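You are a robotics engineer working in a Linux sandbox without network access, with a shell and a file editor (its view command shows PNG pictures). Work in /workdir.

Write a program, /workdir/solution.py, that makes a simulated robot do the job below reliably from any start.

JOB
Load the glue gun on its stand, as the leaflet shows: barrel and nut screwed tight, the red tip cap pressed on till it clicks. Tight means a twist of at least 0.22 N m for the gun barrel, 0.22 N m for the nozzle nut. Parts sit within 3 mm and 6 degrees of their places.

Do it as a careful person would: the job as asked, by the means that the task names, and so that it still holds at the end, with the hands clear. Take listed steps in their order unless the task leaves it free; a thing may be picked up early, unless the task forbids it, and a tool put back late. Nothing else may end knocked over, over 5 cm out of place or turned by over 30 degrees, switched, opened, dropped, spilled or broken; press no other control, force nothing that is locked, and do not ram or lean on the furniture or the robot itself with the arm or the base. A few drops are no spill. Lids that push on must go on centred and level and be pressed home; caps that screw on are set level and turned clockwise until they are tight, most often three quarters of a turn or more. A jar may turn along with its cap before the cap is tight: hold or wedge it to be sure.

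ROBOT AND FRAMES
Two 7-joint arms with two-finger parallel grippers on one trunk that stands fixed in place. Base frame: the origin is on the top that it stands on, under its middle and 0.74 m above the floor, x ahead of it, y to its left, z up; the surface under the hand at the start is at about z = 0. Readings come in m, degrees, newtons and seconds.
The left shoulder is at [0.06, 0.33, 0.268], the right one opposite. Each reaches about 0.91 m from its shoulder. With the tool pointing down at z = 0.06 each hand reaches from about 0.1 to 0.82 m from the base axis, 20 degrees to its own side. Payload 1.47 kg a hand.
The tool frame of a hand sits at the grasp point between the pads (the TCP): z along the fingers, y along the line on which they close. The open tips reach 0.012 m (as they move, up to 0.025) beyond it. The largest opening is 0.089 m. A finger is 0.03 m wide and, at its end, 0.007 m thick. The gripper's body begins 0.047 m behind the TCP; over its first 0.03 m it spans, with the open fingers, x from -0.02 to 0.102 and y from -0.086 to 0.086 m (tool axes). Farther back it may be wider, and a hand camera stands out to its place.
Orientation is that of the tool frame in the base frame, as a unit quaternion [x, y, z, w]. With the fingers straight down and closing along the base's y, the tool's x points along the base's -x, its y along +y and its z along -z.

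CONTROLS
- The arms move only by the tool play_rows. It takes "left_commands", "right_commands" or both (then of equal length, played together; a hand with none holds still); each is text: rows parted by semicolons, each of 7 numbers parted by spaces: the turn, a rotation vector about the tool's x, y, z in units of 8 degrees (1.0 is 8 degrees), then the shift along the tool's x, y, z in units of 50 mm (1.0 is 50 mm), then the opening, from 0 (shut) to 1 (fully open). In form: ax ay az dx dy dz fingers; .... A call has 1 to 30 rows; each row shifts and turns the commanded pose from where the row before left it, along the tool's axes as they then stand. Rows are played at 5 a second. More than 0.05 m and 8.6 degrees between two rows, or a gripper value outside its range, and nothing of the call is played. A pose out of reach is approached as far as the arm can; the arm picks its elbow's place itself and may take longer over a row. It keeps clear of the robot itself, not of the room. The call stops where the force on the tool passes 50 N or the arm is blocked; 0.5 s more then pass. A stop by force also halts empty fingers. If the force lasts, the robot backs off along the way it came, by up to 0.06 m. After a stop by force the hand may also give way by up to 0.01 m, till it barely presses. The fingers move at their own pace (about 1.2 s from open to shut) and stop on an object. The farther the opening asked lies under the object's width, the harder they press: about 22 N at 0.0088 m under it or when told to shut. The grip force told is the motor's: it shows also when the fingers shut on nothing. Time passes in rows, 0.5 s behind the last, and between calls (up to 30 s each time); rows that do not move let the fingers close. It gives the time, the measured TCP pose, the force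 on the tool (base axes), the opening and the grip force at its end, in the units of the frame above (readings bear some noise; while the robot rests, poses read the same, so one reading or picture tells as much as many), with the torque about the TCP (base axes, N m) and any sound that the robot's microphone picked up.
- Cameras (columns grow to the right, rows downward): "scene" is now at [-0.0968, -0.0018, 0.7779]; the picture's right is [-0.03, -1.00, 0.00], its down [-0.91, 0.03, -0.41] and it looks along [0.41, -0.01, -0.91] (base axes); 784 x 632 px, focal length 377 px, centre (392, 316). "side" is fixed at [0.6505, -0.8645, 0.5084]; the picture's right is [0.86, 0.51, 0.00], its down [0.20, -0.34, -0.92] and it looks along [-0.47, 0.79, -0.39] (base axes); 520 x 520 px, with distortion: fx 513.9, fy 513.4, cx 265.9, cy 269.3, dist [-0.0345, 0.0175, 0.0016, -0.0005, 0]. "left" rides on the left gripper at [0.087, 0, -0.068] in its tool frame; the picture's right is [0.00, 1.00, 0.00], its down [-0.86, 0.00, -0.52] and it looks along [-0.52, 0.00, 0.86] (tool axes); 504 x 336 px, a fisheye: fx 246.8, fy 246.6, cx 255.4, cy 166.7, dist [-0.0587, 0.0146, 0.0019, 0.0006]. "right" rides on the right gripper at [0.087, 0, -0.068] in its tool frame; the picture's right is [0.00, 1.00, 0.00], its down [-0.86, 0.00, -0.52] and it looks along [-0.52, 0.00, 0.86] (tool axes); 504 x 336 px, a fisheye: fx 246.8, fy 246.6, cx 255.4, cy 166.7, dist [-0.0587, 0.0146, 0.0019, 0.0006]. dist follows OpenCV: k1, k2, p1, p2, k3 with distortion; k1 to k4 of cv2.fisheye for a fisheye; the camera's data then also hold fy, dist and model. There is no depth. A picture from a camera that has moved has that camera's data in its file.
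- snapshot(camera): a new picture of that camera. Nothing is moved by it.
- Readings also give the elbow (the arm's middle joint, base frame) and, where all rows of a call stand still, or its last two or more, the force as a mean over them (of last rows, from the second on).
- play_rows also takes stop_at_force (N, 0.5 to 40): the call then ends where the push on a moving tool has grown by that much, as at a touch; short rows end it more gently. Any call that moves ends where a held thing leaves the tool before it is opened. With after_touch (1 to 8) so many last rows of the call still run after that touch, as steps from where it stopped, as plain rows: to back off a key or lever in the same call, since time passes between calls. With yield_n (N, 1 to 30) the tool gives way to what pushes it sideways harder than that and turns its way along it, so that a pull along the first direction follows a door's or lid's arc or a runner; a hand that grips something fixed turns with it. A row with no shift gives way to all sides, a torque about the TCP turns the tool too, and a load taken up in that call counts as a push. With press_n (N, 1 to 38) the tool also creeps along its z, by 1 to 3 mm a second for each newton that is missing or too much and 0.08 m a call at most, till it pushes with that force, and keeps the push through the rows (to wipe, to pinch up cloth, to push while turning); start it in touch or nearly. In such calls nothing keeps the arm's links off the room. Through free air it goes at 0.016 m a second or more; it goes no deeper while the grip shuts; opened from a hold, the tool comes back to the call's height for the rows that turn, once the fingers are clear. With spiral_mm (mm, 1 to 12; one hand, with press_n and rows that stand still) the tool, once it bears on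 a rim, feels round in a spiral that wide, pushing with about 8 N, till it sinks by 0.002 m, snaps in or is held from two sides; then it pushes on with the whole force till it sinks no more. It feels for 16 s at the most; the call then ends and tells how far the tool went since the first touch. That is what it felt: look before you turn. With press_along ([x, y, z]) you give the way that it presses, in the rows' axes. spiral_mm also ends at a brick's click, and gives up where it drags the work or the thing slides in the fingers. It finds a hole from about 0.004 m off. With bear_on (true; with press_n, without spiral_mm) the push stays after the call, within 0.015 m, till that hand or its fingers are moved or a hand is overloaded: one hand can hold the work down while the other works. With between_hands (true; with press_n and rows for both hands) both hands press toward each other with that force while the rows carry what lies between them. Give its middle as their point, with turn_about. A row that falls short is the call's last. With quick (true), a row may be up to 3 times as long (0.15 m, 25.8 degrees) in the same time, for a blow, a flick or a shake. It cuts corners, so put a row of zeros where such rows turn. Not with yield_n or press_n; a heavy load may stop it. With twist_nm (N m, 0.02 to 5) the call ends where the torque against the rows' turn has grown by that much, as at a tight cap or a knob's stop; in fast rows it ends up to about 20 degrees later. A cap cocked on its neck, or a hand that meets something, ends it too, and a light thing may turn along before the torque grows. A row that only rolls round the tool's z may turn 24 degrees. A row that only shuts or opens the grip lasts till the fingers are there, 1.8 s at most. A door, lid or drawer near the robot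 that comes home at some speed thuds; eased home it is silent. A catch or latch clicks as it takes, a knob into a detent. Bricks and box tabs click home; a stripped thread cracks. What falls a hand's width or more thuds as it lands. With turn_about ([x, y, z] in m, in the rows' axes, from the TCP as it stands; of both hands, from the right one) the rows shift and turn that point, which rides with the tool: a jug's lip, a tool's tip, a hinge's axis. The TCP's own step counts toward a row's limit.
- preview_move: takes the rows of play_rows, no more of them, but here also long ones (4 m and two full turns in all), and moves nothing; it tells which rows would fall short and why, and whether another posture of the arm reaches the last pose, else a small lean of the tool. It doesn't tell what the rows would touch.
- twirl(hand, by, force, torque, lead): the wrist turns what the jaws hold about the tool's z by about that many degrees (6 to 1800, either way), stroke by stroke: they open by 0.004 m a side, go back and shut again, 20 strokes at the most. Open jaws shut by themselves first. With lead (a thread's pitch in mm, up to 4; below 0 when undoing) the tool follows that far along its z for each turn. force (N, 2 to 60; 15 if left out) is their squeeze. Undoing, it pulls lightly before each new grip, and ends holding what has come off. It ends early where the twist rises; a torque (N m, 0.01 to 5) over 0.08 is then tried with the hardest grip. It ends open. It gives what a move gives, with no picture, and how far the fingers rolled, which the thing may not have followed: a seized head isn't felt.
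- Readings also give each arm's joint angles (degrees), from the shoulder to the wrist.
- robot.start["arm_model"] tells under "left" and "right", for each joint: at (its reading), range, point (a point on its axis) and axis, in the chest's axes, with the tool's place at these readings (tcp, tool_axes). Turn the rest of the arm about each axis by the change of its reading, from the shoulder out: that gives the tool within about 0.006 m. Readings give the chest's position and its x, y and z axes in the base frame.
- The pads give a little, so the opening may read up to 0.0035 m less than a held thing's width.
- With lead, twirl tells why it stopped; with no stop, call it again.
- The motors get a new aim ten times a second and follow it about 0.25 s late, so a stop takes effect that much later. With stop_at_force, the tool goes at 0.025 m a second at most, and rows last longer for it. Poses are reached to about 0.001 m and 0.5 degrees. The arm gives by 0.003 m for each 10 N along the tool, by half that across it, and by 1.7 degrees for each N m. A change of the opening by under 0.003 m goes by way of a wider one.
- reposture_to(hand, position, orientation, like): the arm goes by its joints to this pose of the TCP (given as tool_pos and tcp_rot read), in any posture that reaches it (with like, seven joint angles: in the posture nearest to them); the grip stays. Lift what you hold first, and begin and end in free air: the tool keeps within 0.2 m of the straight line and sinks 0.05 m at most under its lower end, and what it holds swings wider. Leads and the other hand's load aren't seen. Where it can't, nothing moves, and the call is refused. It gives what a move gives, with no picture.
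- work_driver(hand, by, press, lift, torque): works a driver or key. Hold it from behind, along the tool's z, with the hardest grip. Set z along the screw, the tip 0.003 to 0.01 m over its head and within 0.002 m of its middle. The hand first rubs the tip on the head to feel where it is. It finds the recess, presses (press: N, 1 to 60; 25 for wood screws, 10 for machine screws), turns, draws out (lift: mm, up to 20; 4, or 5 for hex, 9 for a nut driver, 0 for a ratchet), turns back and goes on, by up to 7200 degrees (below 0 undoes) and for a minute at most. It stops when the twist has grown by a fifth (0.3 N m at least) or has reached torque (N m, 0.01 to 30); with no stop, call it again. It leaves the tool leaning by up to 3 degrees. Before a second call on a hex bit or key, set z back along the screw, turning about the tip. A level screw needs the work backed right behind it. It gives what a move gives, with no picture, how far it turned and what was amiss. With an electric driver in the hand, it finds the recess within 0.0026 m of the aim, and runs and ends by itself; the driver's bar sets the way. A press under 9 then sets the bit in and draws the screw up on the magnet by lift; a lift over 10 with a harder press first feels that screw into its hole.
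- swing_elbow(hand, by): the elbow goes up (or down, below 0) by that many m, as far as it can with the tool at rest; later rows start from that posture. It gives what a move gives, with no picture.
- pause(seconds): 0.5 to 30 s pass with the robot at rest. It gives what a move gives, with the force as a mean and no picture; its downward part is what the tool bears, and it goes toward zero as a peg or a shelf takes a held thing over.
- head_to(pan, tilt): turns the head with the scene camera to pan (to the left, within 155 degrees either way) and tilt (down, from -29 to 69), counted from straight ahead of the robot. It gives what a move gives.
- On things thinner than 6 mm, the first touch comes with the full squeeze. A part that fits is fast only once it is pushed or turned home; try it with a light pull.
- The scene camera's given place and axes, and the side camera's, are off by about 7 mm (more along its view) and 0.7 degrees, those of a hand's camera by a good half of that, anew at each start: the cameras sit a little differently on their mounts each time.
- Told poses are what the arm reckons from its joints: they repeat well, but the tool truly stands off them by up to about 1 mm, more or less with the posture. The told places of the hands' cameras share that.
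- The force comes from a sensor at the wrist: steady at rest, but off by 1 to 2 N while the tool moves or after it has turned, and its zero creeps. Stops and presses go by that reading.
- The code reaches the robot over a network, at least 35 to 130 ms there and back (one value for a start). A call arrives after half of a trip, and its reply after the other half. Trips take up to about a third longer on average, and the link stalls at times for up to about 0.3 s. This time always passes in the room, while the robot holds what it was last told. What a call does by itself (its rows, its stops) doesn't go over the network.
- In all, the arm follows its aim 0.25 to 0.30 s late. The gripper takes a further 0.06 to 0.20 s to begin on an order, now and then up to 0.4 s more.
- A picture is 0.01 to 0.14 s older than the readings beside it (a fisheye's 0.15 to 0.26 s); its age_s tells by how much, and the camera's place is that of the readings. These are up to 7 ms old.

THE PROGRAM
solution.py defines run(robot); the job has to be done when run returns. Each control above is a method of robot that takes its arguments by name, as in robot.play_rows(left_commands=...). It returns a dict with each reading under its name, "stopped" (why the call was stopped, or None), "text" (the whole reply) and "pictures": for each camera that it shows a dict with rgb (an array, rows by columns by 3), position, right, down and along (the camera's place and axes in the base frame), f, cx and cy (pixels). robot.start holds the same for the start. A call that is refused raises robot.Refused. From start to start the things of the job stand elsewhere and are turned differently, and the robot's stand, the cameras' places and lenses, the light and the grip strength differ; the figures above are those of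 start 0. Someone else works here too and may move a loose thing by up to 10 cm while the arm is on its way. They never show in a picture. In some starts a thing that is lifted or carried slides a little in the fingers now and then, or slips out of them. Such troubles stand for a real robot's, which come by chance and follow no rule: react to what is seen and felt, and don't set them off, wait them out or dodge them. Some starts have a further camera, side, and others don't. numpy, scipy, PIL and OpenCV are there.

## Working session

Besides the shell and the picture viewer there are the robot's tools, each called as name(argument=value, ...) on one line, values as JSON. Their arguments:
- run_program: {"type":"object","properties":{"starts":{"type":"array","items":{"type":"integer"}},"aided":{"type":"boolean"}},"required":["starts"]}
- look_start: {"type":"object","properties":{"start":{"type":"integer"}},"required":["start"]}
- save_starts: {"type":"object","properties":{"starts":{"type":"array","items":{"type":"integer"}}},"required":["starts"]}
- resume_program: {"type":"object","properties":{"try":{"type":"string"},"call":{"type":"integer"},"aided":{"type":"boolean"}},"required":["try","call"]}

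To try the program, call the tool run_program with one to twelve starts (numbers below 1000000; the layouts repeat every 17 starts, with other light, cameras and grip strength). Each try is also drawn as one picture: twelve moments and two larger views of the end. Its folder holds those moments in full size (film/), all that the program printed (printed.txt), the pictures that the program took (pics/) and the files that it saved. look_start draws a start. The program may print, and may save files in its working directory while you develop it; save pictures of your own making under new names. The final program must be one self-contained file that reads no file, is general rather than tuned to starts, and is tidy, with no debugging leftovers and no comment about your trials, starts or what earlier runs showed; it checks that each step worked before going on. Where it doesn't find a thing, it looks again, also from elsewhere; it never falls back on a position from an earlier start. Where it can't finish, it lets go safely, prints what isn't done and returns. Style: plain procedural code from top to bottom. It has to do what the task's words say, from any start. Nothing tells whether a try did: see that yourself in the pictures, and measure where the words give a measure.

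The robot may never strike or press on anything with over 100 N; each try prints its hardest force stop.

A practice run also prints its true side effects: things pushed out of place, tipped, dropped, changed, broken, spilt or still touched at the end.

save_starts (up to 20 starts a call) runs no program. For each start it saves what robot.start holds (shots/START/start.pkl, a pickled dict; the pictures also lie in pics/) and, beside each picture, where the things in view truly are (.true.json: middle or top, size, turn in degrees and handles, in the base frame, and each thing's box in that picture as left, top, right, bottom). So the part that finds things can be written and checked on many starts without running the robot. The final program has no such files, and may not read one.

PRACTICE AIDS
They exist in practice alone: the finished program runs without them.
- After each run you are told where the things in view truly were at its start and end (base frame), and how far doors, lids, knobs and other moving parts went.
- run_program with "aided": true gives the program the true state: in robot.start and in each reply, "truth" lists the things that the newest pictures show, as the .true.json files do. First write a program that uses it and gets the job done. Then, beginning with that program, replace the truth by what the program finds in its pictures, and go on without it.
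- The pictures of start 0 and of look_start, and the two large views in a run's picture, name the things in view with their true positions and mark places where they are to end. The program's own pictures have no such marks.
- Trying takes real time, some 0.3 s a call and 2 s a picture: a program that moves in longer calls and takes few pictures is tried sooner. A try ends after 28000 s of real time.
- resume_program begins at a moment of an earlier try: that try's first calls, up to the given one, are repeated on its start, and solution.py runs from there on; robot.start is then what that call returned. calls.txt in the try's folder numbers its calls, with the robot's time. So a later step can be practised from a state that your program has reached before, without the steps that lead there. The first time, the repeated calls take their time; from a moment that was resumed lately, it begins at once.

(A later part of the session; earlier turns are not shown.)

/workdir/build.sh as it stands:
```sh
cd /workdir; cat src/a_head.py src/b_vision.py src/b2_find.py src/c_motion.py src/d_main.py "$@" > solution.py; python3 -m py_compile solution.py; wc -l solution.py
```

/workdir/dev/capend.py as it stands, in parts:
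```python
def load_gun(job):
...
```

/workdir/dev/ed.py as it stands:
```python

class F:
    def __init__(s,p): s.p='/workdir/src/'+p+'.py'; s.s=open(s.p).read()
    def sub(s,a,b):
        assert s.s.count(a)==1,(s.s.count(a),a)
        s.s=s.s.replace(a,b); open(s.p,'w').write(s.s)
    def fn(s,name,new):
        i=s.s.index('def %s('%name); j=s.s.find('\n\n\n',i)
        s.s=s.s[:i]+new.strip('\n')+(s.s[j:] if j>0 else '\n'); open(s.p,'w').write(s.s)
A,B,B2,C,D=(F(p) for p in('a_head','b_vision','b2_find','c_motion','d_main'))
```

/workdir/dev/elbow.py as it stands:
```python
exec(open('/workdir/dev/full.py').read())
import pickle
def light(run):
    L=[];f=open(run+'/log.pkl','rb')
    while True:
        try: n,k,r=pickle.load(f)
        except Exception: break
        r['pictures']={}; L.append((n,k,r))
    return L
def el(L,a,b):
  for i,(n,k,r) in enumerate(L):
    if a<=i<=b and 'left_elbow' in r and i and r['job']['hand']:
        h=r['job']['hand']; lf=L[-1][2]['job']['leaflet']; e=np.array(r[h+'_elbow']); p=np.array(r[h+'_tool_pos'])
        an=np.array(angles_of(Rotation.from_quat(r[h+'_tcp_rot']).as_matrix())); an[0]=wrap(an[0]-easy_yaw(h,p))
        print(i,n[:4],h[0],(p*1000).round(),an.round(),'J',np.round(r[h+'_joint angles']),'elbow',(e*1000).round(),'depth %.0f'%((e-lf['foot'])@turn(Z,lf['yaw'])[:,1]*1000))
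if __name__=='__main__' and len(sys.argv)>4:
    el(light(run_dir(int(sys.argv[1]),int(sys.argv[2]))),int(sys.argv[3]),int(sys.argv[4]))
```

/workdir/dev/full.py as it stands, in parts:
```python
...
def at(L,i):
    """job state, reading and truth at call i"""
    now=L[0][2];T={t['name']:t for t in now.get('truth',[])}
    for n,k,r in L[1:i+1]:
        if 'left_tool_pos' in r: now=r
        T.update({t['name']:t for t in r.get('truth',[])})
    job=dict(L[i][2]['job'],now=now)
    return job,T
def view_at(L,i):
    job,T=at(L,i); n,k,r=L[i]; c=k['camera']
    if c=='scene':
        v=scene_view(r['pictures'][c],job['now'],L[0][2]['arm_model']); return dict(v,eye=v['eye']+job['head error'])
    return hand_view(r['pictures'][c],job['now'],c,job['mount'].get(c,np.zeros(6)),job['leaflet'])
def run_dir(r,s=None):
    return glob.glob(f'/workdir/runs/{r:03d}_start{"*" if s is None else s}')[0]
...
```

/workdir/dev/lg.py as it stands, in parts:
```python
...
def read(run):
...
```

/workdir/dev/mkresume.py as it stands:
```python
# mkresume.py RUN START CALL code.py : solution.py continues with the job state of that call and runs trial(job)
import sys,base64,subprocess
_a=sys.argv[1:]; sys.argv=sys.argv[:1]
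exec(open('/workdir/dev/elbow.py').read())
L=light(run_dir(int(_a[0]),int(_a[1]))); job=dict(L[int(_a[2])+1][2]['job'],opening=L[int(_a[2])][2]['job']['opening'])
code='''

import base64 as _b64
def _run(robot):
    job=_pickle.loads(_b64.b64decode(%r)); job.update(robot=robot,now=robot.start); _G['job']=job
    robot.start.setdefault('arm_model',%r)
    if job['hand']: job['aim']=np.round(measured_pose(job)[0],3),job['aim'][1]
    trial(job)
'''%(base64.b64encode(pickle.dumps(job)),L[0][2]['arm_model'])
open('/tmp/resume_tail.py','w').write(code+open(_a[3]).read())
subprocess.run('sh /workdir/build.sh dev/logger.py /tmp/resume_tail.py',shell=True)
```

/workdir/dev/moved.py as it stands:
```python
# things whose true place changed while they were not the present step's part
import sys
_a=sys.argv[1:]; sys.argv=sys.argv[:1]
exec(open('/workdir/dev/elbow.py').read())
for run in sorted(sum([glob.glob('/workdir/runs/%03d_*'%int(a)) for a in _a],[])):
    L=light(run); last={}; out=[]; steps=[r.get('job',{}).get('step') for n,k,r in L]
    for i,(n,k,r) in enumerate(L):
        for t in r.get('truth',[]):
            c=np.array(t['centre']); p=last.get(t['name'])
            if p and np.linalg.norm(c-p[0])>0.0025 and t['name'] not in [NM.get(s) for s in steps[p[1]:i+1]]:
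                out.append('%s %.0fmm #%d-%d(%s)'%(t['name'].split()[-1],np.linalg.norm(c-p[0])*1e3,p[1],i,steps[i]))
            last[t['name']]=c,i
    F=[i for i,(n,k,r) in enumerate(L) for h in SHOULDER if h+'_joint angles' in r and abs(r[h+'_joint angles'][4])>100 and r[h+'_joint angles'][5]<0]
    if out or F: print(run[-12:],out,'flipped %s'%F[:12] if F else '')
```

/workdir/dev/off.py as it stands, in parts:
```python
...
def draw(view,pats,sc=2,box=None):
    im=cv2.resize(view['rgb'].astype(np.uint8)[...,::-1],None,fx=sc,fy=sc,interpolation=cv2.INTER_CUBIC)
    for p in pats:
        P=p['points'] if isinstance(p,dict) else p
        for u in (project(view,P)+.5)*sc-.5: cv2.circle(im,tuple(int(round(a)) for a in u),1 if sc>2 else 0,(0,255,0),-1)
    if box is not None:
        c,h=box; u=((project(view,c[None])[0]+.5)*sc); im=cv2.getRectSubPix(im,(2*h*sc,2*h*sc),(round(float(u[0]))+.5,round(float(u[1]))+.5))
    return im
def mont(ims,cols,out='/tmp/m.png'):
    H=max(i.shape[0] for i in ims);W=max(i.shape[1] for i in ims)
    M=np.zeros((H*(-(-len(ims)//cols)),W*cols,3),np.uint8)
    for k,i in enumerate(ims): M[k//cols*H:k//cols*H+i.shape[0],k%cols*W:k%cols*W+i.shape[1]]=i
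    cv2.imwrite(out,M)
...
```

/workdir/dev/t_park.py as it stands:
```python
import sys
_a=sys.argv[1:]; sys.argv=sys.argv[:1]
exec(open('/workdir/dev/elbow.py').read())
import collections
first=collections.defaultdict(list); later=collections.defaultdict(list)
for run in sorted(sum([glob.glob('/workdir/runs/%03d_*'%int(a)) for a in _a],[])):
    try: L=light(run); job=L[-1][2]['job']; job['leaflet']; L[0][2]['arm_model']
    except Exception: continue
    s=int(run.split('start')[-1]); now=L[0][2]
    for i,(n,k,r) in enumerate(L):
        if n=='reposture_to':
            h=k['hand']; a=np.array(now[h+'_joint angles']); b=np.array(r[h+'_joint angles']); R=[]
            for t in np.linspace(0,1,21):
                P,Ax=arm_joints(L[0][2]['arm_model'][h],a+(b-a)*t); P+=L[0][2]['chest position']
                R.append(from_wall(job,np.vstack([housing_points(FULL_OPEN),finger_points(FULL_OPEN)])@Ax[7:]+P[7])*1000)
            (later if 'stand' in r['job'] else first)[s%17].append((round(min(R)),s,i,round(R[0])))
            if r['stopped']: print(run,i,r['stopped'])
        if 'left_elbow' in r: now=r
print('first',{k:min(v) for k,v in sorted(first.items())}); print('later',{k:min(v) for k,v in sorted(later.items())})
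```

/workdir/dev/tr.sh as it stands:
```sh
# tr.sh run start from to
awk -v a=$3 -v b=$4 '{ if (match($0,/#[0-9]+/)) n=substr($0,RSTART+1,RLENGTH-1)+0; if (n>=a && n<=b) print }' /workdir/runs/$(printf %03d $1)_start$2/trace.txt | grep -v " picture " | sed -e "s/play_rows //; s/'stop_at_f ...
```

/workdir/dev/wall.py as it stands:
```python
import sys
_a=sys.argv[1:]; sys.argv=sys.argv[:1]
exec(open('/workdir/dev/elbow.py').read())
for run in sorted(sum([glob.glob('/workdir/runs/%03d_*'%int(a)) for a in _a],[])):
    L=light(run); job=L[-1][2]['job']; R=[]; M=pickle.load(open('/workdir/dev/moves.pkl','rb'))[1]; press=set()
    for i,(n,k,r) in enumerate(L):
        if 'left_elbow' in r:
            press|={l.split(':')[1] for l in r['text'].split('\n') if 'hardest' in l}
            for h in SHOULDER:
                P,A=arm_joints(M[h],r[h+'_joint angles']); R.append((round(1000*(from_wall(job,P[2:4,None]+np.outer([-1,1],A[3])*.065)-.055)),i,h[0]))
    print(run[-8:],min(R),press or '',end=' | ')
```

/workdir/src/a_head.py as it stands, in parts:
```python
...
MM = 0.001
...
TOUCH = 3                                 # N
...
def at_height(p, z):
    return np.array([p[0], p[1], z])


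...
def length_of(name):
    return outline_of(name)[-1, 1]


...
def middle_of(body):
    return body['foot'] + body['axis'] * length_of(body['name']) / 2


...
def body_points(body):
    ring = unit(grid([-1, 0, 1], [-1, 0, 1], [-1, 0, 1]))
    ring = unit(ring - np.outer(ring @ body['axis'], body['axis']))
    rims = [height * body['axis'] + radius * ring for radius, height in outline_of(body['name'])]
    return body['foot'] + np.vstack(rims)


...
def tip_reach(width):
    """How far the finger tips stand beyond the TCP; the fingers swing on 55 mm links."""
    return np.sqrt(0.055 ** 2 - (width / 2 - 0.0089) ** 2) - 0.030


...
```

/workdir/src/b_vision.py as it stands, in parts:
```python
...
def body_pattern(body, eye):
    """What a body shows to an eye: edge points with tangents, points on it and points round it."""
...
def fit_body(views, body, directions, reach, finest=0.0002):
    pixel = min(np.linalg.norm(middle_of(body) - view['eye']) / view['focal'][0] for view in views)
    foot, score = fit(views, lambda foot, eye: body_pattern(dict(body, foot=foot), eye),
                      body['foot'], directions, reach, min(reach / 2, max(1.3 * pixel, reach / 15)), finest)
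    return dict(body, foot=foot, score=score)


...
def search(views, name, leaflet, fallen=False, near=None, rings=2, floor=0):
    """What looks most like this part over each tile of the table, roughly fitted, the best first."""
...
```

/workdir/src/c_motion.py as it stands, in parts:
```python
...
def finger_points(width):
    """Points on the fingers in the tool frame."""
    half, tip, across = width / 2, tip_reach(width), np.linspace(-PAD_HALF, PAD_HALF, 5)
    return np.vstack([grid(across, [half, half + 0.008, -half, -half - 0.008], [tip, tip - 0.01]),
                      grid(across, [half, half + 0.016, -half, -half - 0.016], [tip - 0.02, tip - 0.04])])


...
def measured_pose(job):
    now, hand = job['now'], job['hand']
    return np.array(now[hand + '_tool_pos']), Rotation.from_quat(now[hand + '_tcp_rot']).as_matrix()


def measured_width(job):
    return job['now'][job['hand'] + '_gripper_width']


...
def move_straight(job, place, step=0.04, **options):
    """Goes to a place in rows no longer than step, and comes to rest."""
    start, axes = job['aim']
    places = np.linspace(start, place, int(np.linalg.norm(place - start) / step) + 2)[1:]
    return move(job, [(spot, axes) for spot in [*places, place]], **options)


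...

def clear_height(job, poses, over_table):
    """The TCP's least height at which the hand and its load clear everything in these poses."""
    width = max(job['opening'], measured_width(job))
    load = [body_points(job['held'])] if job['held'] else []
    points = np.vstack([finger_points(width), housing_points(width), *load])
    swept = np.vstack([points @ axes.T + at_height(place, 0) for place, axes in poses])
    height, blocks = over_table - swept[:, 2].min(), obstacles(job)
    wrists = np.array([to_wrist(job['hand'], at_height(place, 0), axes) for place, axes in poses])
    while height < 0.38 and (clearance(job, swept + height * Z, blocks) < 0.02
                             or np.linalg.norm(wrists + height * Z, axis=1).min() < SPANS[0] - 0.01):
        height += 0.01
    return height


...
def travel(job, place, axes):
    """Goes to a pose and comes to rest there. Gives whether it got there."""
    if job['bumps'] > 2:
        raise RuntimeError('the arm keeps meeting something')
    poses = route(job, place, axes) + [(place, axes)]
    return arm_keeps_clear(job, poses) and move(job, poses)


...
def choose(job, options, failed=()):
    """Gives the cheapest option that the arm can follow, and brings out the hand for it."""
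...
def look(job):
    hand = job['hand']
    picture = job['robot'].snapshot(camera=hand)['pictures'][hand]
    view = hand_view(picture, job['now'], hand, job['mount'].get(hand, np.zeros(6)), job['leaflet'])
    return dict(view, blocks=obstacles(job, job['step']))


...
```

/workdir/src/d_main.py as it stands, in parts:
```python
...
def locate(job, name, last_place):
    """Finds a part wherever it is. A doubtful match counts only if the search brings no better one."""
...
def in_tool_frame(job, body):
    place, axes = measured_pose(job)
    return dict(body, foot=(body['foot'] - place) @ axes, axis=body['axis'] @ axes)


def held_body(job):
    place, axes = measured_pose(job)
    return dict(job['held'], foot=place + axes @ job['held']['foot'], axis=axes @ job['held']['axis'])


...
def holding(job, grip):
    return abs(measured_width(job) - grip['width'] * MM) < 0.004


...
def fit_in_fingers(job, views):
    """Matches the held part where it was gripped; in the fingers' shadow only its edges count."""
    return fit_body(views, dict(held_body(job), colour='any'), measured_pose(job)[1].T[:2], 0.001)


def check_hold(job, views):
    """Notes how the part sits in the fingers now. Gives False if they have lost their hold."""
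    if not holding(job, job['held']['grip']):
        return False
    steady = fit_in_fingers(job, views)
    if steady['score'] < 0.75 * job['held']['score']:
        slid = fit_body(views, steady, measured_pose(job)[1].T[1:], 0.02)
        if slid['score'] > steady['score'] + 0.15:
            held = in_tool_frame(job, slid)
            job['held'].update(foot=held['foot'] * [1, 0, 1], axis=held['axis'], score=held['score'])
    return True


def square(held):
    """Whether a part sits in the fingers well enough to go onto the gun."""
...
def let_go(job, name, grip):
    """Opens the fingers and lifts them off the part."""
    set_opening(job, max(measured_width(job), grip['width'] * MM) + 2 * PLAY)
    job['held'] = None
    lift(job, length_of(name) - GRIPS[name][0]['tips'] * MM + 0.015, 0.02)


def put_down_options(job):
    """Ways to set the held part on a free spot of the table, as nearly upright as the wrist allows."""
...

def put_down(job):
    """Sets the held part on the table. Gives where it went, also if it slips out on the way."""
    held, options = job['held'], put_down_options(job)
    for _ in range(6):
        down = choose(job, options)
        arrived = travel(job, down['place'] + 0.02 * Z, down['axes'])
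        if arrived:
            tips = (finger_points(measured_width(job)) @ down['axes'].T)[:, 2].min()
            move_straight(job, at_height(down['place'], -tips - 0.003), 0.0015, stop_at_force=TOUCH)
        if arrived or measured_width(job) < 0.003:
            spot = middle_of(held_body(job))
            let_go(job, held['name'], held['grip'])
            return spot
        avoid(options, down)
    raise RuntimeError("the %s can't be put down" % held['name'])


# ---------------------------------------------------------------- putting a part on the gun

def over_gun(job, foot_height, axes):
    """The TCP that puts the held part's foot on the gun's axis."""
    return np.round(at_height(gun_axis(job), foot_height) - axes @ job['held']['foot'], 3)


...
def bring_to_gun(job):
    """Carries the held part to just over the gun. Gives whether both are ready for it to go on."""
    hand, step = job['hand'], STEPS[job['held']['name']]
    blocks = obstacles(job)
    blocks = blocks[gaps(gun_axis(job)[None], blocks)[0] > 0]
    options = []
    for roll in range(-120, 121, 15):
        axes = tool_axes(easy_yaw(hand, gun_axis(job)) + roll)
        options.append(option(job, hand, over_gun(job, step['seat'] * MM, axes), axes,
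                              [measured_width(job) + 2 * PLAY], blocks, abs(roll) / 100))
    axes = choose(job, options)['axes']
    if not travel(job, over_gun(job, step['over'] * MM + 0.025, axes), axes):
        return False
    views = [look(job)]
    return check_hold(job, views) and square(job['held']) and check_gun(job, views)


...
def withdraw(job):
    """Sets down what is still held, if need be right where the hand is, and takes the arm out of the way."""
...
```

run_program(starts=[202,211,104,140,219,220,221,222,223,228], aided=true)

```text
start 202: the program ran to its end; ended at 725 s after 248 calls; force stops 0; side effects: none; picture: runs/037_start202/film.png
truly, at the start (base frame, m): pusher disc middle [0.417, -0.05, 0.009], turned 93.0 degrees; short glue cartridge middle [0.315, 0.042, 0.051], turned 53.0 degrees; neck seal middle [0.495, -0.217, 0.019], turned -24.0 degrees; bead nozzle middle [0.416, -0.25, 0.034], turned 9.0 degrees; gun barrel middle [0.148, 0.038, 0.05], turned 30.0 degrees; nozzle nut middle [0.16, -0.174, 0.015], turned -75.0 degrees; tip cap middle [0.529, -0.348, 0.01], turned -134.0 degrees; leaflet middle [0.5, 0.104, 0.133], turned -45.0 degrees
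truly, at the end (base frame, m): pusher disc middle [0.282, -0.115, 0.061], turned 149.0 degrees; short glue cartridge middle [0.282, -0.115, 0.103], turned -3.0 degrees; neck seal middle [0.282, -0.115, 0.144], turned 159.0 degrees; bead nozzle middle [0.282, -0.115, 0.181], turned 69.0 degrees; gun barrel middle [0.281, -0.115, 0.091], turned 34.0 degrees; nozzle nut middle [0.281, -0.115, 0.147], turned 49.0 degrees; tip cap middle [0.282, -0.115, 0.213], turned -50.0 degrees
The glue gun is loaded.

start 211: the program ran to its end; ended at 700 s after 246 calls; force stops 0; side effects: none; picture: runs/037_start211/film.png
truly, at the start (base frame, m): pusher disc middle [0.135, 0.22, 0.009], turned 15.0 degrees; short glue cartridge middle [0.324, -0.245, 0.051], turned 155.0 degrees; neck seal middle [0.46, -0.18, 0.027], turned -45.0 degrees; bead nozzle middle [0.399, -0.134, 0.034], turned 66.0 degrees; gun barrel middle [0.186, 0.044, 0.05], turned 137.0 degrees; nozzle nut middle [0.386, -0.213, 0.015], turned -131.0 degrees; tip cap middle [0.212, -0.029, 0.01], turned 45.0 degrees; leaflet middle [0.521, 0.071, 0.133], turned -41.0 degrees
truly, at the end (base frame, m): pusher disc middle [0.281, -0.115, 0.061], turned -119.0 degrees; short glue cartridge middle [0.281, -0.115, 0.103], turned -175.0 degrees; neck seal middle [0.281, -0.115, 0.144], turned 29.0 degrees; bead nozzle middle [0.281, -0.115, 0.181], turned -17.0 degrees; gun barrel middle [0.281, -0.115, 0.091], turned 113.0 degrees; nozzle nut middle [0.281, -0.115, 0.147], turned 15.0 degrees; tip cap middle [0.281, -0.115, 0.213], turned -41.0 degrees
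The glue gun is loaded.

start 104: the program ran to its end; ended at 735 s after 244 calls; force stops 0; side effects: none; picture: runs/037_start104/film.png
truly, at the start (base frame, m): pusher disc middle [0.391, -0.08, 0.009], turned -102.0 degrees; short glue cartridge middle [0.144, -0.212, 0.051], turned 131.0 degrees; neck seal middle [0.482, -0.208, 0.015], turned -46.0 degrees; bead nozzle middle [0.349, -0.031, 0.034], turned 64.0 degrees; gun barrel middle [0.19, 0.036, 0.05], turned 3.0 degrees; nozzle nut middle [0.535, -0.325, 0.015], turned 168.0 degrees; tip cap middle [0.369, -0.185, 0.01], turned 144.0 degrees; leaflet middle [0.503, 0.086, 0.133], turned -43.0 degrees
truly, at the end (base frame, m): pusher disc middle [0.282, -0.114, 0.061], turned -26.0 degrees; short glue cartridge middle [0.281, -0.114, 0.103], turned 28.0 degrees; neck seal middle [0.281, -0.114, 0.144], turned -178.0 degrees; bead nozzle middle [0.281, -0.114, 0.181], turned 152.0 degrees; gun barrel middle [0.281, -0.115, 0.091], turned -44.0 degrees; nozzle nut middle [0.281, -0.115, 0.147], turned 51.0 degrees; tip cap middle [0.281, -0.114, 0.213], turned -131.0 degrees
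The glue gun is loaded.

start 140: the program ran to its end; ended at 662 s after 228 calls; force stops 0; side effects: none; picture: runs/037_start140/film.png
truly, at the start (base frame, m): pusher disc middle [0.169, -0.059, 0.009], turned -147.0 degrees; short glue cartridge middle [0.3, 0.029, 0.051], turned -105.0 degrees; neck seal middle [0.46, -0.18, 0.027], turned -45.0 degrees; bead nozzle middle [0.53, -0.168, 0.034], turned -32.0 degrees; gun barrel middle [0.155, 0.067, 0.05], turned -141.0 degrees; nozzle nut middle [0.403, -0.385, 0.015], turned -114.0 degrees; tip cap middle [0.405, -0.202, 0.01], turned -147.0 degrees; leaflet middle [0.52, 0.04, 0.133], turned -46.0 degrees
truly, at the end (base frame, m): pusher disc middle [0.282, -0.114, 0.061], turned -153.0 degrees; short glue cartridge middle [0.281, -0.114, 0.103], turned -157.0 degrees; neck seal middle [0.281, -0.114, 0.144], turned 51.0 degrees; bead nozzle middle [0.281, -0.114, 0.181], turned -32.0 degrees; gun barrel middle [0.281, -0.115, 0.091], turned -154.0 degrees; nozzle nut middle [0.281, -0.115, 0.147], turned 73.0 degrees; tip cap middle [0.281, -0.114, 0.213], turned -144.0 degrees
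The glue gun is loaded.

start 219: the program ran to its end; ended at 763 s after 272 calls; force stops 0; side effects: none; picture: runs/037_start219/film.png
truly, at the start (base frame, m): pusher disc middle [0.417, -0.05, 0.009], turned 93.0 degrees; short glue cartridge middle [0.315, 0.042, 0.051], turned 53.0 degrees; neck seal middle [0.495, -0.217, 0.019], turned -24.0 degrees; bead nozzle middle [0.416, -0.25, 0.034], turned 9.0 degrees; gun barrel middle [0.148, 0.038, 0.05], turned 30.0 degrees; nozzle nut middle [0.16, -0.174, 0.015], turned -75.0 degrees; tip cap middle [0.529, -0.348, 0.01], turned -134.0 degrees; leaflet middle [0.5, 0.104, 0.133], turned -45.0 degrees
truly, at the end (base frame, m): pusher disc middle [0.282, -0.115, 0.061], turned 148.0 degrees; short glue cartridge middle [0.282, -0.115, 0.103], turned -3.0 degrees; neck seal middle [0.282, -0.115, 0.144], turned 2.0 degrees; bead nozzle middle [0.282, -0.114, 0.181], turned -96.0 degrees; gun barrel middle [0.281, -0.115, 0.091], turned 34.0 degrees; nozzle nut middle [0.281, -0.115, 0.147], turned 73.0 degrees; tip cap middle [0.282, -0.114, 0.213], turned -90.0 degrees
The glue gun is loaded.

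start 220: the program ran to its end; ended at 719 s after 261 calls; force stops 0; side effects: none; picture: runs/037_start220/film.png
truly, at the start (base frame, m): pusher disc middle [0.372, -0.259, 0.009], turned 138.0 degrees; short glue cartridge middle [0.258, -0.042, 0.051], turned 64.0 degrees; neck seal middle [0.298, -0.352, 0.027], turned -90.0 degrees; bead nozzle middle [0.304, -0.307, 0.034], turned -49.0 degrees; gun barrel middle [0.065, -0.163, 0.05], turned 12.0 degrees; nozzle nut middle [0.238, -0.444, 0.015], turned -124.0 degrees; tip cap middle [0.422, -0.431, 0.01], turned 20.0 degrees; leaflet middle [0.527, -0.18, 0.133], turned -90.0 degrees
truly, at the end (base frame, m): pusher disc middle [0.218, -0.18, 0.061], turned 105.0 degrees; short glue cartridge middle [0.218, -0.18, 0.103], turned 18.0 degrees; neck seal middle [0.218, -0.179, 0.144], turned -126.0 degrees; bead nozzle middle [0.217, -0.18, 0.181], turned -97.0 degrees; gun barrel middle [0.218, -0.18, 0.091], turned 39.0 degrees; nozzle nut middle [0.218, -0.18, 0.147], turned 80.0 degrees; tip cap middle [0.217, -0.18, 0.213], turned 153.0 degrees
The glue gun is loaded.

start 221: the program ran to its end; ended at 346 s after 160 calls; force stops 3, the hardest at 54 N; side effects: none; picture: runs/037_start221/film.png
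truly, at the start (base frame, m): pusher disc middle [0.275, -0.24, 0.009], turned 161.0 degrees; short glue cartridge middle [0.201, 0.069, 0.051], turned 149.0 degrees; neck seal middle [0.472, -0.192, 0.021], turned -57.0 degrees; bead nozzle middle [0.431, -0.132, 0.034], turned 26.0 degrees; gun barrel middle [0.127, -0.159, 0.05], turned 91.0 degrees; nozzle nut middle [0.369, -0.034, 0.015], turned 4.0 degrees; tip cap middle [0.353, -0.279, 0.01], turned -79.0 degrees; leaflet middle [0.543, 0.029, 0.133], turned -51.0 degrees
truly, at the end (base frame, m): pusher disc middle [0.281, -0.115, 0.061], turned -176.0 degrees; short glue cartridge middle [0.261, -0.015, 0.051], turned 132.0 degrees; neck seal middle [0.472, -0.192, 0.021], turned -57.0 degrees; bead nozzle middle [0.431, -0.132, 0.034], turned 26.0 degrees; gun barrel middle [0.127, -0.159, 0.05], turned 91.0 degrees; nozzle nut middle [0.369, -0.034, 0.015], turned 4.0 degrees; tip cap middle [0.353, -0.279, 0.01], turned -79.0 degrees
The disc is no longer in its place.
Stopped: the cartridge can't be put down. Not done: cartridge, barrel, seal, nozzle, nut, cap.

start 222: the program ran to its end; ended at 789 s after 278 calls; force stops 0; side effects: none; picture: runs/037_start222/film.png
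truly, at the start (base frame, m): pusher disc middle [0.343, -0.232, 0.009], turned 28.0 degrees; short glue cartridge middle [0.133, 0.114, 0.051], turned 17.0 degrees; neck seal middle [0.46, -0.18, 0.027], turned -45.0 degrees; bead nozzle middle [0.326, -0.335, 0.034], turned 174.0 degrees; gun barrel middle [0.461, -0.084, 0.05], turned -145.0 degrees; nozzle nut middle [0.355, -0.036, 0.015], turned 24.0 degrees; tip cap middle [0.286, -0.4, 0.01], turned 151.0 degrees; leaflet middle [0.541, 0.062, 0.133], turned -47.0 degrees
truly, at the end (base frame, m): pusher disc middle [0.281, -0.115, 0.061], turned -122.0 degrees; short glue cartridge middle [0.281, -0.114, 0.103], turned 10.0 degrees; neck seal middle [0.282, -0.114, 0.144], turned -171.0 degrees; bead nozzle middle [0.282, -0.114, 0.181], turned -117.0 degrees; gun barrel middle [0.281, -0.115, 0.091], turned 140.0 degrees; nozzle nut middle [0.281, -0.115, 0.147], turned 169.0 degrees; tip cap middle [0.282, -0.114, 0.213], turned -85.0 degrees
The disc slipped out of the fingers.
The glue gun is loaded.

start 223: the program ran to its end; ended at 910 s after 301 calls; force stops 0; side effects: none; picture: runs/037_start223/film.png
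truly, at the start (base frame, m): pusher disc middle [0.391, -0.08, 0.009], turned -102.0 degrees; short glue cartridge middle [0.144, -0.212, 0.051], turned 131.0 degrees; neck seal middle [0.482, -0.208, 0.015], turned -46.0 degrees; bead nozzle middle [0.349, -0.031, 0.034], turned 64.0 degrees; gun barrel middle [0.19, 0.036, 0.05], turned 3.0 degrees; nozzle nut middle [0.535, -0.325, 0.015], turned 168.0 degrees; tip cap middle [0.369, -0.185, 0.01], turned 144.0 degrees; leaflet middle [0.503, 0.086, 0.133], turned -43.0 degrees
truly, at the end (base frame, m): pusher disc middle [0.282, -0.115, 0.061], turned -47.0 degrees; short glue cartridge middle [0.282, -0.115, 0.103], turned 27.0 degrees; neck seal middle [0.282, -0.115, 0.144], turned 15.0 degrees; bead nozzle middle [0.282, -0.115, 0.181], turned -22.0 degrees; gun barrel middle [0.281, -0.115, 0.091], turned -25.0 degrees; nozzle nut middle [0.281, -0.115, 0.147], turned 42.0 degrees; tip cap middle [0.282, -0.115, 0.213], turned -132.0 degrees
The barrel slipped out of the fingers.
The seal slipped out of the fingers.
The glue gun is loaded.

start 228: the program ran to its end; ended at 724 s after 255 calls; force stops 0; side effects: none; picture: runs/037_start228/film.png
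truly, at the start (base frame, m): pusher disc middle [0.135, 0.22, 0.009], turned 15.0 degrees; short glue cartridge middle [0.324, -0.245, 0.051], turned 155.0 degrees; neck seal middle [0.46, -0.18, 0.027], turned -45.0 degrees; bead nozzle middle [0.399, -0.134, 0.034], turned 66.0 degrees; gun barrel middle [0.186, 0.044, 0.05], turned 137.0 degrees; nozzle nut middle [0.386, -0.213, 0.015], turned -131.0 degrees; tip cap middle [0.212, -0.029, 0.01], turned 45.0 degrees; leaflet middle [0.521, 0.071, 0.133], turned -41.0 degrees
truly, at the end (base frame, m): pusher disc middle [0.281, -0.115, 0.061], turned -10.0 degrees; short glue cartridge middle [0.281, -0.114, 0.103], turned -178.0 degrees; neck seal middle [0.281, -0.114, 0.144], turned -8.0 degrees; bead nozzle middle [0.281, -0.114, 0.181], turned -66.0 degrees; gun barrel middle [0.281, -0.115, 0.091], turned 112.0 degrees; nozzle nut middle [0.281, -0.115, 0.147], turned 14.0 degrees; tip cap middle [0.281, -0.114, 0.213], turned -41.0 degrees
The glue gun is loaded.
```

```bash
cd /workdir && export OMP_NUM_THREADS=1; sh dev/tr.sh 37 221 55 170 230 | grep -v "picture\|locate\|settle\|look_closer" | cut -c1-230; python3 dev/events.py 37; python3 dev/moved.py 37; python3 dev/t_park.py 37; python3 dev/wall.py 37
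```

```text
#56 t=129 choose  -> <right [279.0 -234.0 26.0] roll 26 pitch 0 bank 0 cost 4.0 room 22 w34 p7>
    #58 t=137 {sf: 5} [279.3 -233.7 52.1] F [0.3, 0.0, 0.2] w 0.0483 0.1
    #61 t=140 {sf: 5} [278.6 -234.1 25.6] F [-0.1, -0.5, 0.4] w 0.0483 0.2
#63 t=141 take  disc -> True | held {disc [-6.4 -0.0 25.6] axis:[0.1 0.0 -1000.0] score:1.255} cpu 10
#64 t=141 choose  -> <right [286.0 -110.0 78.0] roll 0 pitch 0 bank 0 cost 1.2 room 24 >
#66 t=145 check_hold  -> True | held {disc [-6.4 -0.0 25.6] axis:[0.1 0.0 -1000.0] score:1.255}
    #67 t=147 {sf: 3} [286.0 -110.6 93.6] F [0.2, 0.0, 0.5] w 0.0344 28.0
    #68 t=152 {sf: 3} [286.2 -110.1 78.0] F [0.1, 0.6, 0.3] w 0.0344 28.2  21 (right hand): TOUCH
#68 t=152 lower_home  -> True
#71 t=154 height_on_gun  disc -> -0.0004444
#71 t=154 do_step  disc ->
#72 t=154 choose  -> <right [200.0 70.0 70.0] roll -1 pitch 0 bank 0 cost 1.4 room 73 w39.5 p7>
#76 t=164 choose  -> <right [201.0 69.0 70.0] roll -1 pitch 0 bank 0 cost 1.2 room 73 w39.5 p7>
    #78 t=172 {sf: 5} [200.6 69.3 135.7] F [-0.2, 0.2, -0.4] w 0.0531 0.0
    #81 t=177 {sf: 5} [200.7 68.6 69.4] F [-0.3, 0.0, 0.5] w 0.0531 0.1
#83 t=179 take  cartridge -> True | held {cartridge [0.8 0.0 69.6] axis:[1.1 -0.0 -1000.0] score:0.8977} cpu 13
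#84 t=179 choose  -> <right [281.0 -115.0 122.0] roll 0 pitch 0 bank 0 cost 0.4 room 69 >
#86 t=184 check_hold  -> True | held {cartridge [2.3 -0.0 90.8] axis:[1.1 0.0 -1000.0] score:0.5756}
#86 t=184 check_gun  -> False
#87 t=184 choose  -> <right [222.0 63.0 91.0] roll 30 pitch -0 bank 0 cost 3.2 room 77 >
    #89 t=194 {sf: 3} [222.3 63.0 91.2] F [0.2, 0.0, 0.2] w 0.0392 27.4  16 (right hand): TOUCH
#91 t=197 put_down  -> [222.0 65.3 51.4]
#100 t=209 inspect  cartridge [222.0 65.3 51.4] -> {cartridge [221.5 68.5 0.0] score:1.123}  cpu 11
    #105 t=231 swing_elbow {'hand': 'right', 'by': 0.1} [281.7 -114.1 159.1] F [0.6, 0.0, 0.2] w 0.0883 0.0 None   OUT OF REACH
#111 t=239 inspect  disc [281.2 -114.6 0.0] -> {disc [281.3 -115.2 50.4] score:1.119}  cpu 16
#112 t=239 choose  -> <right [281.0 -115.0 77.0] roll -4 pitch 0 bank 0 cost 1.4 room 21 w34 p7>
#116 t=263 choose  -> <right [282.0 -115.0 77.0] roll -4 pitch 0 bank 0 cost 1.4 room 21 w34 p7>
    #118 t=270 {sf: 5} [282.2 -115.0 101.6] F [-0.2, -0.2, 0.2] w 0.0483 0.0
    #121 t=273 {sf: 5} [281.3 -114.9 76.9] F [-0.1, 0.3, 0.0] w 0.0483 0.2
#123 t=274 take  disc -> True | held {disc [-0.6 0.0 26.5] axis:[0.7 -0.0 -1000.0] score:1.013}
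    #124 t=275 {sf: 3} [281.6 -114.4 76.9] F [-0.4, 0.1, 0.2] w 0.0339 27.8  3 (right hand): TOUCH
#124 t=275 lower_home  -> True
#127 t=278 height_on_gun  disc -> -0.001422
#127 t=278 do_step  disc ->
#128 t=278 choose  -> <right [222.0 68.0 70.0] roll 12 pitch 0 bank 0 cost 0.4 room 80 w39.5 p7>
#132 t=284 choose  -> <right [222.0 68.0 70.0] roll 12 pitch 0 bank 0 cost 0.4 room 80 w39.5 p7>
    #134 t=292 {sf: 5} [222.3 68.1 135.9] F [-0.1, 0.2, 0.0] w 0.0531 0.0
    #137 t=296 {sf: 5} [221.9 67.7 69.5] F [0.2, 0.0, -0.2] w 0.0531 0.0
#139 t=298 take  cartridge -> True | held {cartridge [0.8 0.0 69.7] axis:[-1.5 -0.0 -1000.0] score:0.8878}
#140 t=298 choose  -> <right [281.0 -115.0 122.0] roll 0 pitch 0 bank 0 cost 0.4 room 69 >
#142 t=302 check_hold  -> False | held {cartridge [0.8 0.0 69.7] axis:[-1.5 -0.0 -1000.0] score:0.8878}
#143 t=302 choose  -> <right [221.0 65.0 70.0] roll 30 pitch 0 bank 0 cost 3.2 room 77 >
#145 t=307 choose  -> <right [221.0 65.0 70.0] roll -30 pitch 0 bank 0 cost 6.9 room 66 >
#147 t=310 choose  -> <right [461.0 -325.0 70.0] roll 30 pitch 0 bank 0 cost 10.3 room 56 >
    #148 t=316 {} [384.5 -196.7 100.2] F [0.8, -0.3, 1.1] w 0.0136 28.0  26 (right hand): the force on the tool passed its limit at 54 N (the readin   
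#149 t=316 choose  -> <right [192.0 35.0 70.0] roll 60 pitch 0 bank 0 cost 13.5 room 48 >
#151 t=322 choose  -> <right [431.0 -324.0 70.0] roll -30 pitch 0 bank 0 cost 16.6 room 57 >
    #152 t=328 {} [423.5 -297.5 100.2] F [0.1, -0.3, 1.3] w 0.0136 28.5  29 (right hand): the force on the tool passed its limit at 50 N (the readin   
#153 t=328 choose  -> <right [191.0 35.0 70.0] roll -60 pitch 0 bank 0 cost 19.8 room 56 >
    #154 t=334 {} [226.9 -20.6 103.0] F [0.0, 0.2, -0.9] w 0.0136 27.4  27 (right hand): the force on the tool passed its limit at 50 N (the readin   
#155 t=334 choose  -> <right [221.0 65.0 70.0] roll 30 pitch 0 bank 0 cost 3.2 room 77 >
    #156 t=337 {sf: 3} [227.1 -20.3 103.0] F [0.4, -0.5, 0.3] w 0.0136 27.4  2 (right hand): TOUCH
#159 t=343 come_up  ->
037_start104 disc: i T spiral | cartridge: T put i T spiral | barrel: T spiral | nut: T h=0.001605 | cap: T spiral spiral spiral 
037_start140 disc: i i T spiral | cartridge: T spiral | nozzle: T spiral | nut: T spiral 
037_start202 disc: i T spiral spiral spiral spiral h=-0.001773 | nut: T put i T | cap: T spiral 
037_start211 disc: i T put i T | seal: T spiral 
037_start219 disc: i T spiral | seal: T put i T | nozzle: T h=0.002112 | nut: T put i T 
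037_start220 disc: T spiral | barrel: T put i T | seal: T spiral | nut: T put i T 
037_start221 disc: i T | disc: T check_gun!@86 put i i T UNFINISHED T check_hold!@142 BLOCK@148 BLOCK@152 BLOCK@154
037_start222 disc: i T SLIP@70 i i T | seal: T spiral | cap: miss@233 i i T spiral 
037_start223 cartridge: T put i T | barrel: T SLIP@122 i i T spiral spiral spiral spiral | seal: T SLIP@195 i T | nozzle: T spiral | cap: T spiral 
037_start228 disc: i i T put i T | cartridge: T h=0.001514 | seal: T spiral | cap: T spiral 
037_start104 ['cartridge 3mm #138-139(barrel)'] 
037_start223 ['cartridge 3mm #162-163(barrel)'] 
first {0: (26, 221, 3, 141), 1: (47, 222, 3, 158), 2: (38, 223, 3, 152), 4: (21, 140, 3, 93), 7: (41, 211, 3, 63), 15: (50, 202, 3, 197), 16: (258, 220, 6, 258)}
later {0: (19, 221, 25, 282), 1: (40, 222, 25, 315), 2: (27, 104, 25, 296), 4: (12, 140, 25, 280), 7: (27, 228, 25, 290), 15: (40, 202, 25, 310), 16: (213, 220, 25, 356)}
start104 (115, 24, 'l')  | start140 (30, 46, 'l')  | start202 (128, 24, 'l')  | start211 (28, 57, 'l')  | start219 (122, 1, 'l')  | start220 (352, 203, 'r')  | start221 (104, 1, 'l') {' 2, the hardest at 54 N', ' 1, the hardest at 54 N', ' 3, the hardest at 54 N'} | start222 (55, 48, 'l')  | start223 (117, 24, 'l')  | start228 (35, 46, 'l')  | 
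```

```bash
cd /workdir && export OMP_NUM_THREADS=1; cat > /tmp/a.py <<'EOF'
import sys,types
exec(open('/workdir/dev/elbow.py').read())
L=read(run_dir(37,221))
for i in range(138,160):
    n,k,r=L[i]; job,T=at(L,i)
    if n=='play_rows': print(i,r['right_tool_pos'],r['right_gripper_width'],r['right_wrist_force'],T['short glue cartridge']['centre'],T['short glue cartridge']['tilt'],T['short glue cartridge']['foot_top_z'],str(r['stopped'])[:60])
ims=[]
for i in (86,142):
    job,T=at(L,i); v=view_at(L,i); ims.append(draw(v,[body_pattern(held_body(job),v['eye'])],1))
mont(ims,2)
import re,collections
S=collections.defaultdict(list)
for f in sorted(glob.glob('/workdir/runs/0[23]*_start*/trace.txt')):
    z=None
    for l in open(f):
        m=re.search(r'(take|check_hold) .*-> (\w+) \| held \{(\w+) \[(\S+) \S+ (\S+)\]',l)
        if m and m[1]=='take': z=float(m[5])
        elif m and z is not None: S[m[3]].append(round(float(m[5])-z) if m[2]=='True' else 99)
for n in S: print(n,len(S[n]),sorted(s for s in S[n] if s))
EOF
timeout 550 python3 /tmp/a.py
```

```text
138 [0.2219, 0.0677, 0.0697] 0.0397 [0.2, 0.1, 0.4] [0.223, 0.068, 0.051] 0 [0.0, 0.102] None
141 [0.2818, -0.1146, 0.1652] 0.0136 [2.3, 1.5, -0.5] [0.297, -0.1, 0.116] 19 [0.059, 0.173] None
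144 [0.2223, 0.0687, 0.1] 0.0136 [0.3, -3.5, 18.7] [0.221, 0.081, 0.051] 0 [0.0, 0.102] None
146 [0.2246, 0.0703, 0.0997] 0.0136 [4.4, -0.3, 32.4] [0.235, 0.078, 0.051] 0 [0.0, 0.102] None
148 [0.3845, -0.1967, 0.1002] 0.0136 [0.8, -0.3, 1.1] [0.395, -0.19, 0.051] 0 [0.0, 0.102] stopped in row 26 (right hand): the force on the tool passed
150 [0.1944, 0.0392, 0.0999] 0.0136 [3.8, -3.2, 18.0] [0.187, 0.049, 0.051] 0 [0.0, 0.102] None
152 [0.4235, -0.2975, 0.1002] 0.0136 [0.1, -0.3, 1.3] [0.438, -0.301, 0.052] 3 [0.0, 0.104] stopped in row 29 (right hand): the force on the tool passed
154 [0.2269, -0.0206, 0.103] 0.0136 [0.0, 0.2, -0.9] [0.246, -0.018, 0.054] 13 [-0.002, 0.11] stopped in row 27 (right hand): the force on the tool passed
156 [0.2271, -0.0203, 0.103] 0.0136 [0.4, -0.5, 0.3] [0.246, -0.017, 0.054] 13 [-0.002, 0.11] stopped in row 2 (right hand): the force on the tool changed
157 [0.2271, -0.0203, 0.1029] 0.0528 [0.5, -0.4, 0.0] [0.261, -0.015, 0.051] 0 [0.0, 0.102] None
158 [0.2274, -0.0207, 0.1741] 0.0528 [0.0, 0.3, -0.2] [0.261, -0.015, 0.051] 0 [0.0, 0.102] None
159 [0.2816, -0.1135, 0.359] 0.0528 [-0.3, -0.1, -0.4] [0.261, -0.015, 0.051] 0 [0.0, 0.102] None
cartridge 89 [-1, 7, 21, 99]
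seal 87 [-10]
nut 81 [-4, -4, -3]
disc 91 [3]
barrel 83 [2, 4, 21]
nozzle 79 []
cap 76 []
```

View /tmp/m.png

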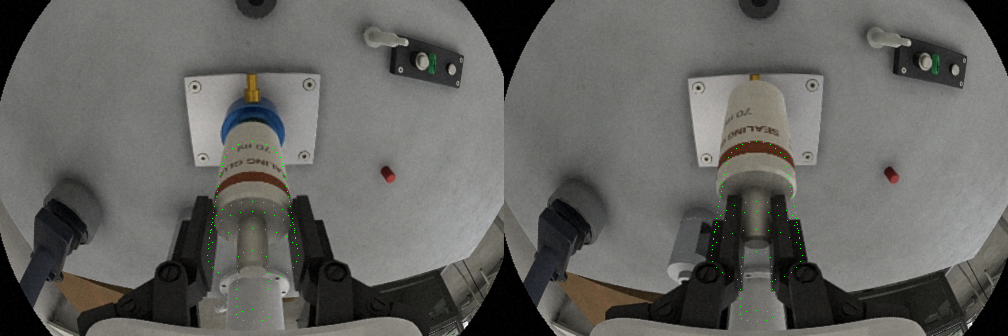

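```bash
cd /workdir && export OMP_NUM_THREADS=1; cat > /tmp/e.py <<'EOF'
exec(open('/workdir/dev/ed.py').read())
C.sub('''def clear_height(job, poses, over_table):''','''def slack(job):
    """Further room under a load: the longer it is, the lower it hangs if it slides in the fingers."""
    return length_of(job['held']['name']) / 6


def clear_height(job, poses, over_table):''')
C.sub('''    load = [body_points(job['held'])] if job['held'] else []
''','''    load = [body_points(job['held']) + slide * Z for slide in (0, slack(job))] if job['held'] else []
''')
D.fn('check_hold','''
def check_hold(job, views):
    """Notes how the part sits in the fingers now. Gives False if they have lost it, or have it only by its end."""
    if not holding(job, job['held']['grip']):
        job['held']['foot'] = tip_reach(0) * Z - job['held']['axis'] * length_of(job['held']['name'])
        return False
    steady = fit_in_fingers(job, views)
    if steady['score'] < 0.75 * job['held']['score']:
        slid = fit_body(views, steady, measured_pose(job)[1].T[1:], 0.025)
        if slid['score'] > steady['score'] + 0.15:
            held = in_tool_frame(job, slid)
            job['held'].update(foot=held['foot'] * [1, 0, 1], axis=held['axis'], score=held['score'])
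    return True
''')
D.fn('put_down','''
def put_down(job):
    """Sets the held part on the table. Gives where it went, also if it slips out on the way."""
    held, failed = job['held'], []
    for _ in range(6):
        down = choose(job, put_down_options(job), failed)
        arrived = travel(job, down['place'] + (0.02 + slack(job)) * Z, down['axes'])
        if arrived:
            tips = (finger_points(measured_width(job)) @ down['axes'].T)[:, 2].min()
            move_straight(job, at_height(down['place'], -tips - 0.003), 0.0015, stop_at_force=TOUCH)
        if arrived or measured_width(job) < 0.003:
            spot = middle_of(held_body(job))
            let_go(job, held['name'], held['grip'])
            return spot
        failed.append(down)
        check_hold(job, [look(job)])
    raise RuntimeError("the %s can't be put down" % held['name'])
''')
D.sub("over_gun(job, step['over'] * MM + 0.025, axes), axes):","over_gun(job, step['over'] * MM + 0.025 + slack(job), axes), axes):")
EOF
python3 /tmp/e.py; awk 'length>120' src/*.py; cat > /tmp/t1.py <<'EOF'
def trial(job):
    job['aim']=measured_pose(job)
    print(check_hold(job,[look(job)]))
    locate(job,'cartridge',put_down(job))
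    load_gun(job); withdraw(job)
EOF
python3 dev/mkresume.py 37 221 141 /tmp/t1.py; python3 dev/elbow.py 37 211 44 60 | cut -c1-130;  python3 dev/elbow.py 37 140 42 50 | cut -c1-130; sh dev/tr.sh 37 202 60 82 200 | grep -v "picture\|locate\|settle\|look_closer" | cut -c1-200
```

```text
1656 solution.py
44 play r [187.  45. 160.] [-100.   -0.    0.] J [ 40. -10.  31. 138.   7.  51.  95.] elbow [  37. -314.  564.] depth -516
47 play r [187.  44. 160.] [-0.  0.  0.] J [ 48. -10.  23. 138.   4.  51.  -3.] elbow [  44. -318.  565.] depth -515
50 play r [187.  44. 160.] [100.   0.   0.] J [  56.   -9.   15.  139.    3.   50. -102.] elbow [  50. -320.  565.] depth -512
52 play r [ 282. -114.  360.] [-0. -0.  0.] J [ 30. -33.  10. 125.   5.  88.  -6.] elbow [ -46. -380.  542.] depth -621
53 repo r [ 240. -330.  550.] [90.  0.  0.] J [  1. -36.  -0.  91.  -0. 125. -89.] elbow [ -70. -334.  536.] depth -603
54 repo l [261. -73. 360.] [-0.  0. -0.] J [ 63.  -5.   0. 101.  -0.  84.  -0.] elbow [ 72. 306. 564.] depth -32
57 play l [187. 149. 199.] [-117.    0.   -0.] J [  72.  -56.  -15.  162.  -13.   72. -104.] elbow [  7. 537. 475.] depth 96
60 play l [138. 222.  56.] [-116.  -38.    0.] J [  74.  -34.  -63.  172.  -10.   60. -138.] elbow [ 65. 480. 525.] depth 92
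42 play r [ 281. -115.  359.] [-0. -0.  0.] J [ 36. -33.   6. 125.   3.  87.  -4.] elbow [ -38. -394.  542.] depth -609
43 repo r [ 240. -330.  550.] [90.  0.  0.] J [  2. -36.  -0.  91.  -0. 125. -89.] elbow [ -70. -334.  536.] depth -590
44 repo l [260. -74. 360.] [-0.  0. -0.] J [ 61.  -5.   3. 101.   0.  84.  -0.] elbow [ 70. 306. 565.] depth -45
46 play l [155.  66. 160.] [-100.   -0.   -0.] J [ 76. -34.  -6. 159.  -4.  55. -96.] elbow [ 36. 451. 539.] depth 31
49 play l [156.  67. 160.] [-0. -0.  0.] J [ 56. -35.  13. 159.   9.  56.  -8.] elbow [-20. 429. 537.] depth -24
    #62 t=148 {sf: 5} [416.6 -50.3 26.1] F [-0.3, 0.2, 0.3] w 0.0476 0.0
#64 t=150 take  disc -> True | held {disc [0.7 -0.0 26.2] axis:[-3.8 0.0 -1000.0] score:1.408}
#65 t=150 choose  -> <right [280.0 -115.0 78.0] roll -0 pitch 0 bank 0 cost 1.2 room 24 >
#67 t=154 check_hold  -> True | held {disc [0.7 -0.0 26.2] axis:[-3.8 0.0 -1000.0] score:1.408}
    #68 t=156 {sf: 3} [280.6 -116.0 93.7] F [0.0, -0.1, -0.2] w 0.0336 21.0
    #69 t=158 {sf: 3} [281.2 -115.0 87.7] F [1.2, 1.8, -0.8] w 0.0336 21.0  9 (right hand): TOUCH
    #70 t=177 {'press_n': 3, 'spiral_mm': 4} [281.9 -113.3 81.9] F [-6.3, -7.3, 6.3] w 0.0336 21.0
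    #72 t=180 {sf: 3} [281.6 -113.3 81.8] F [-0.7, -2.6, 1.9] w 0.0336 21.2  3 (right hand): TOUCH
    #73 t=184 {'press_n': 3, 'spiral_mm': 4} [281.4 -114.5 81.4] F [-0.1, 0.8, 0.6] w 0.0336 20.7  10 (right hand): it sank and bears again, or is held from two sides; the co   
    #74 t=185 {sf: 3} [281.5 -114.5 81.4] F [-0.1, -0.1, 0.8] w 0.0336 20.5  3 (right hand): TOUCH
    #75 t=190 {'press_n': 3, 'spiral_mm': 4} [280.9 -114.0 81.5] F [0.7, -0.3, 0.8] w 0.0336 20.9  10 (right hand): it sank and bears again, or is held from two sides; the co   
    #76 t=192 {sf: 12} [281.2 -113.4 81.6] F [-0.1, -0.2, 1.2] w 0.0336 20.8  6 (right hand): TOUCH
    #77 t=196 {'press_n': 12, 'spiral_mm': 4} [281.4 -114.5 81.7] F [-1.0, 0.4, 0.6] w 0.0336 21.2  10 (right hand): it sank and bears again, or is held from two sides; the co   
#77 t=196 lower_home  -> True
#80 t=199 height_on_gun  disc -> -0.001773
#80 t=199 do_step  disc ->
#81 t=199 choose  -> <right [315.0 42.0 70.0] roll 44 pitch 0 bank 0 cost 0.6 room 54 w39.5 p7>
```

resume_program(try="037_start221", call=141, aided=true)

```text
start 221: the program ran to its end; ended at 960 s after 230 calls; force stops 0; side effects: none; picture: runs/038_start221/film.png
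truly, at the start (base frame, m): pusher disc middle [0.275, -0.24, 0.009], turned 161.0 degrees; short glue cartridge middle [0.201, 0.069, 0.051], turned 149.0 degrees; neck seal middle [0.472, -0.192, 0.021], turned -57.0 degrees; bead nozzle middle [0.431, -0.132, 0.034], turned 26.0 degrees; gun barrel middle [0.127, -0.159, 0.05], turned 91.0 degrees; nozzle nut middle [0.369, -0.034, 0.015], turned 4.0 degrees; tip cap middle [0.353, -0.279, 0.01], turned -79.0 degrees; leaflet middle [0.543, 0.029, 0.133], turned -51.0 degrees
truly, at the end (base frame, m): pusher disc middle [0.282, -0.115, 0.061], turned 122.0 degrees; short glue cartridge middle [0.282, -0.115, 0.103], turned -130.0 degrees; neck seal middle [0.282, -0.115, 0.144], turned -32.0 degrees; bead nozzle middle [0.282, -0.115, 0.181], turned -159.0 degrees; gun barrel middle [0.281, -0.115, 0.091], turned 19.0 degrees; nozzle nut middle [0.281, -0.115, 0.147], turned 105.0 degrees; tip cap middle [0.282, -0.115, 0.213], turned -15.0 degrees
False
```

```bash
cd /workdir && sh build.sh && awk 'length>120' solution.py; grep -n "open(\|pickle\|truth\|imwrite" solution.py; python3 -c "import solution"; cp solution.py /tmp/final_v1.py
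```

```text
1593 solution.py
```

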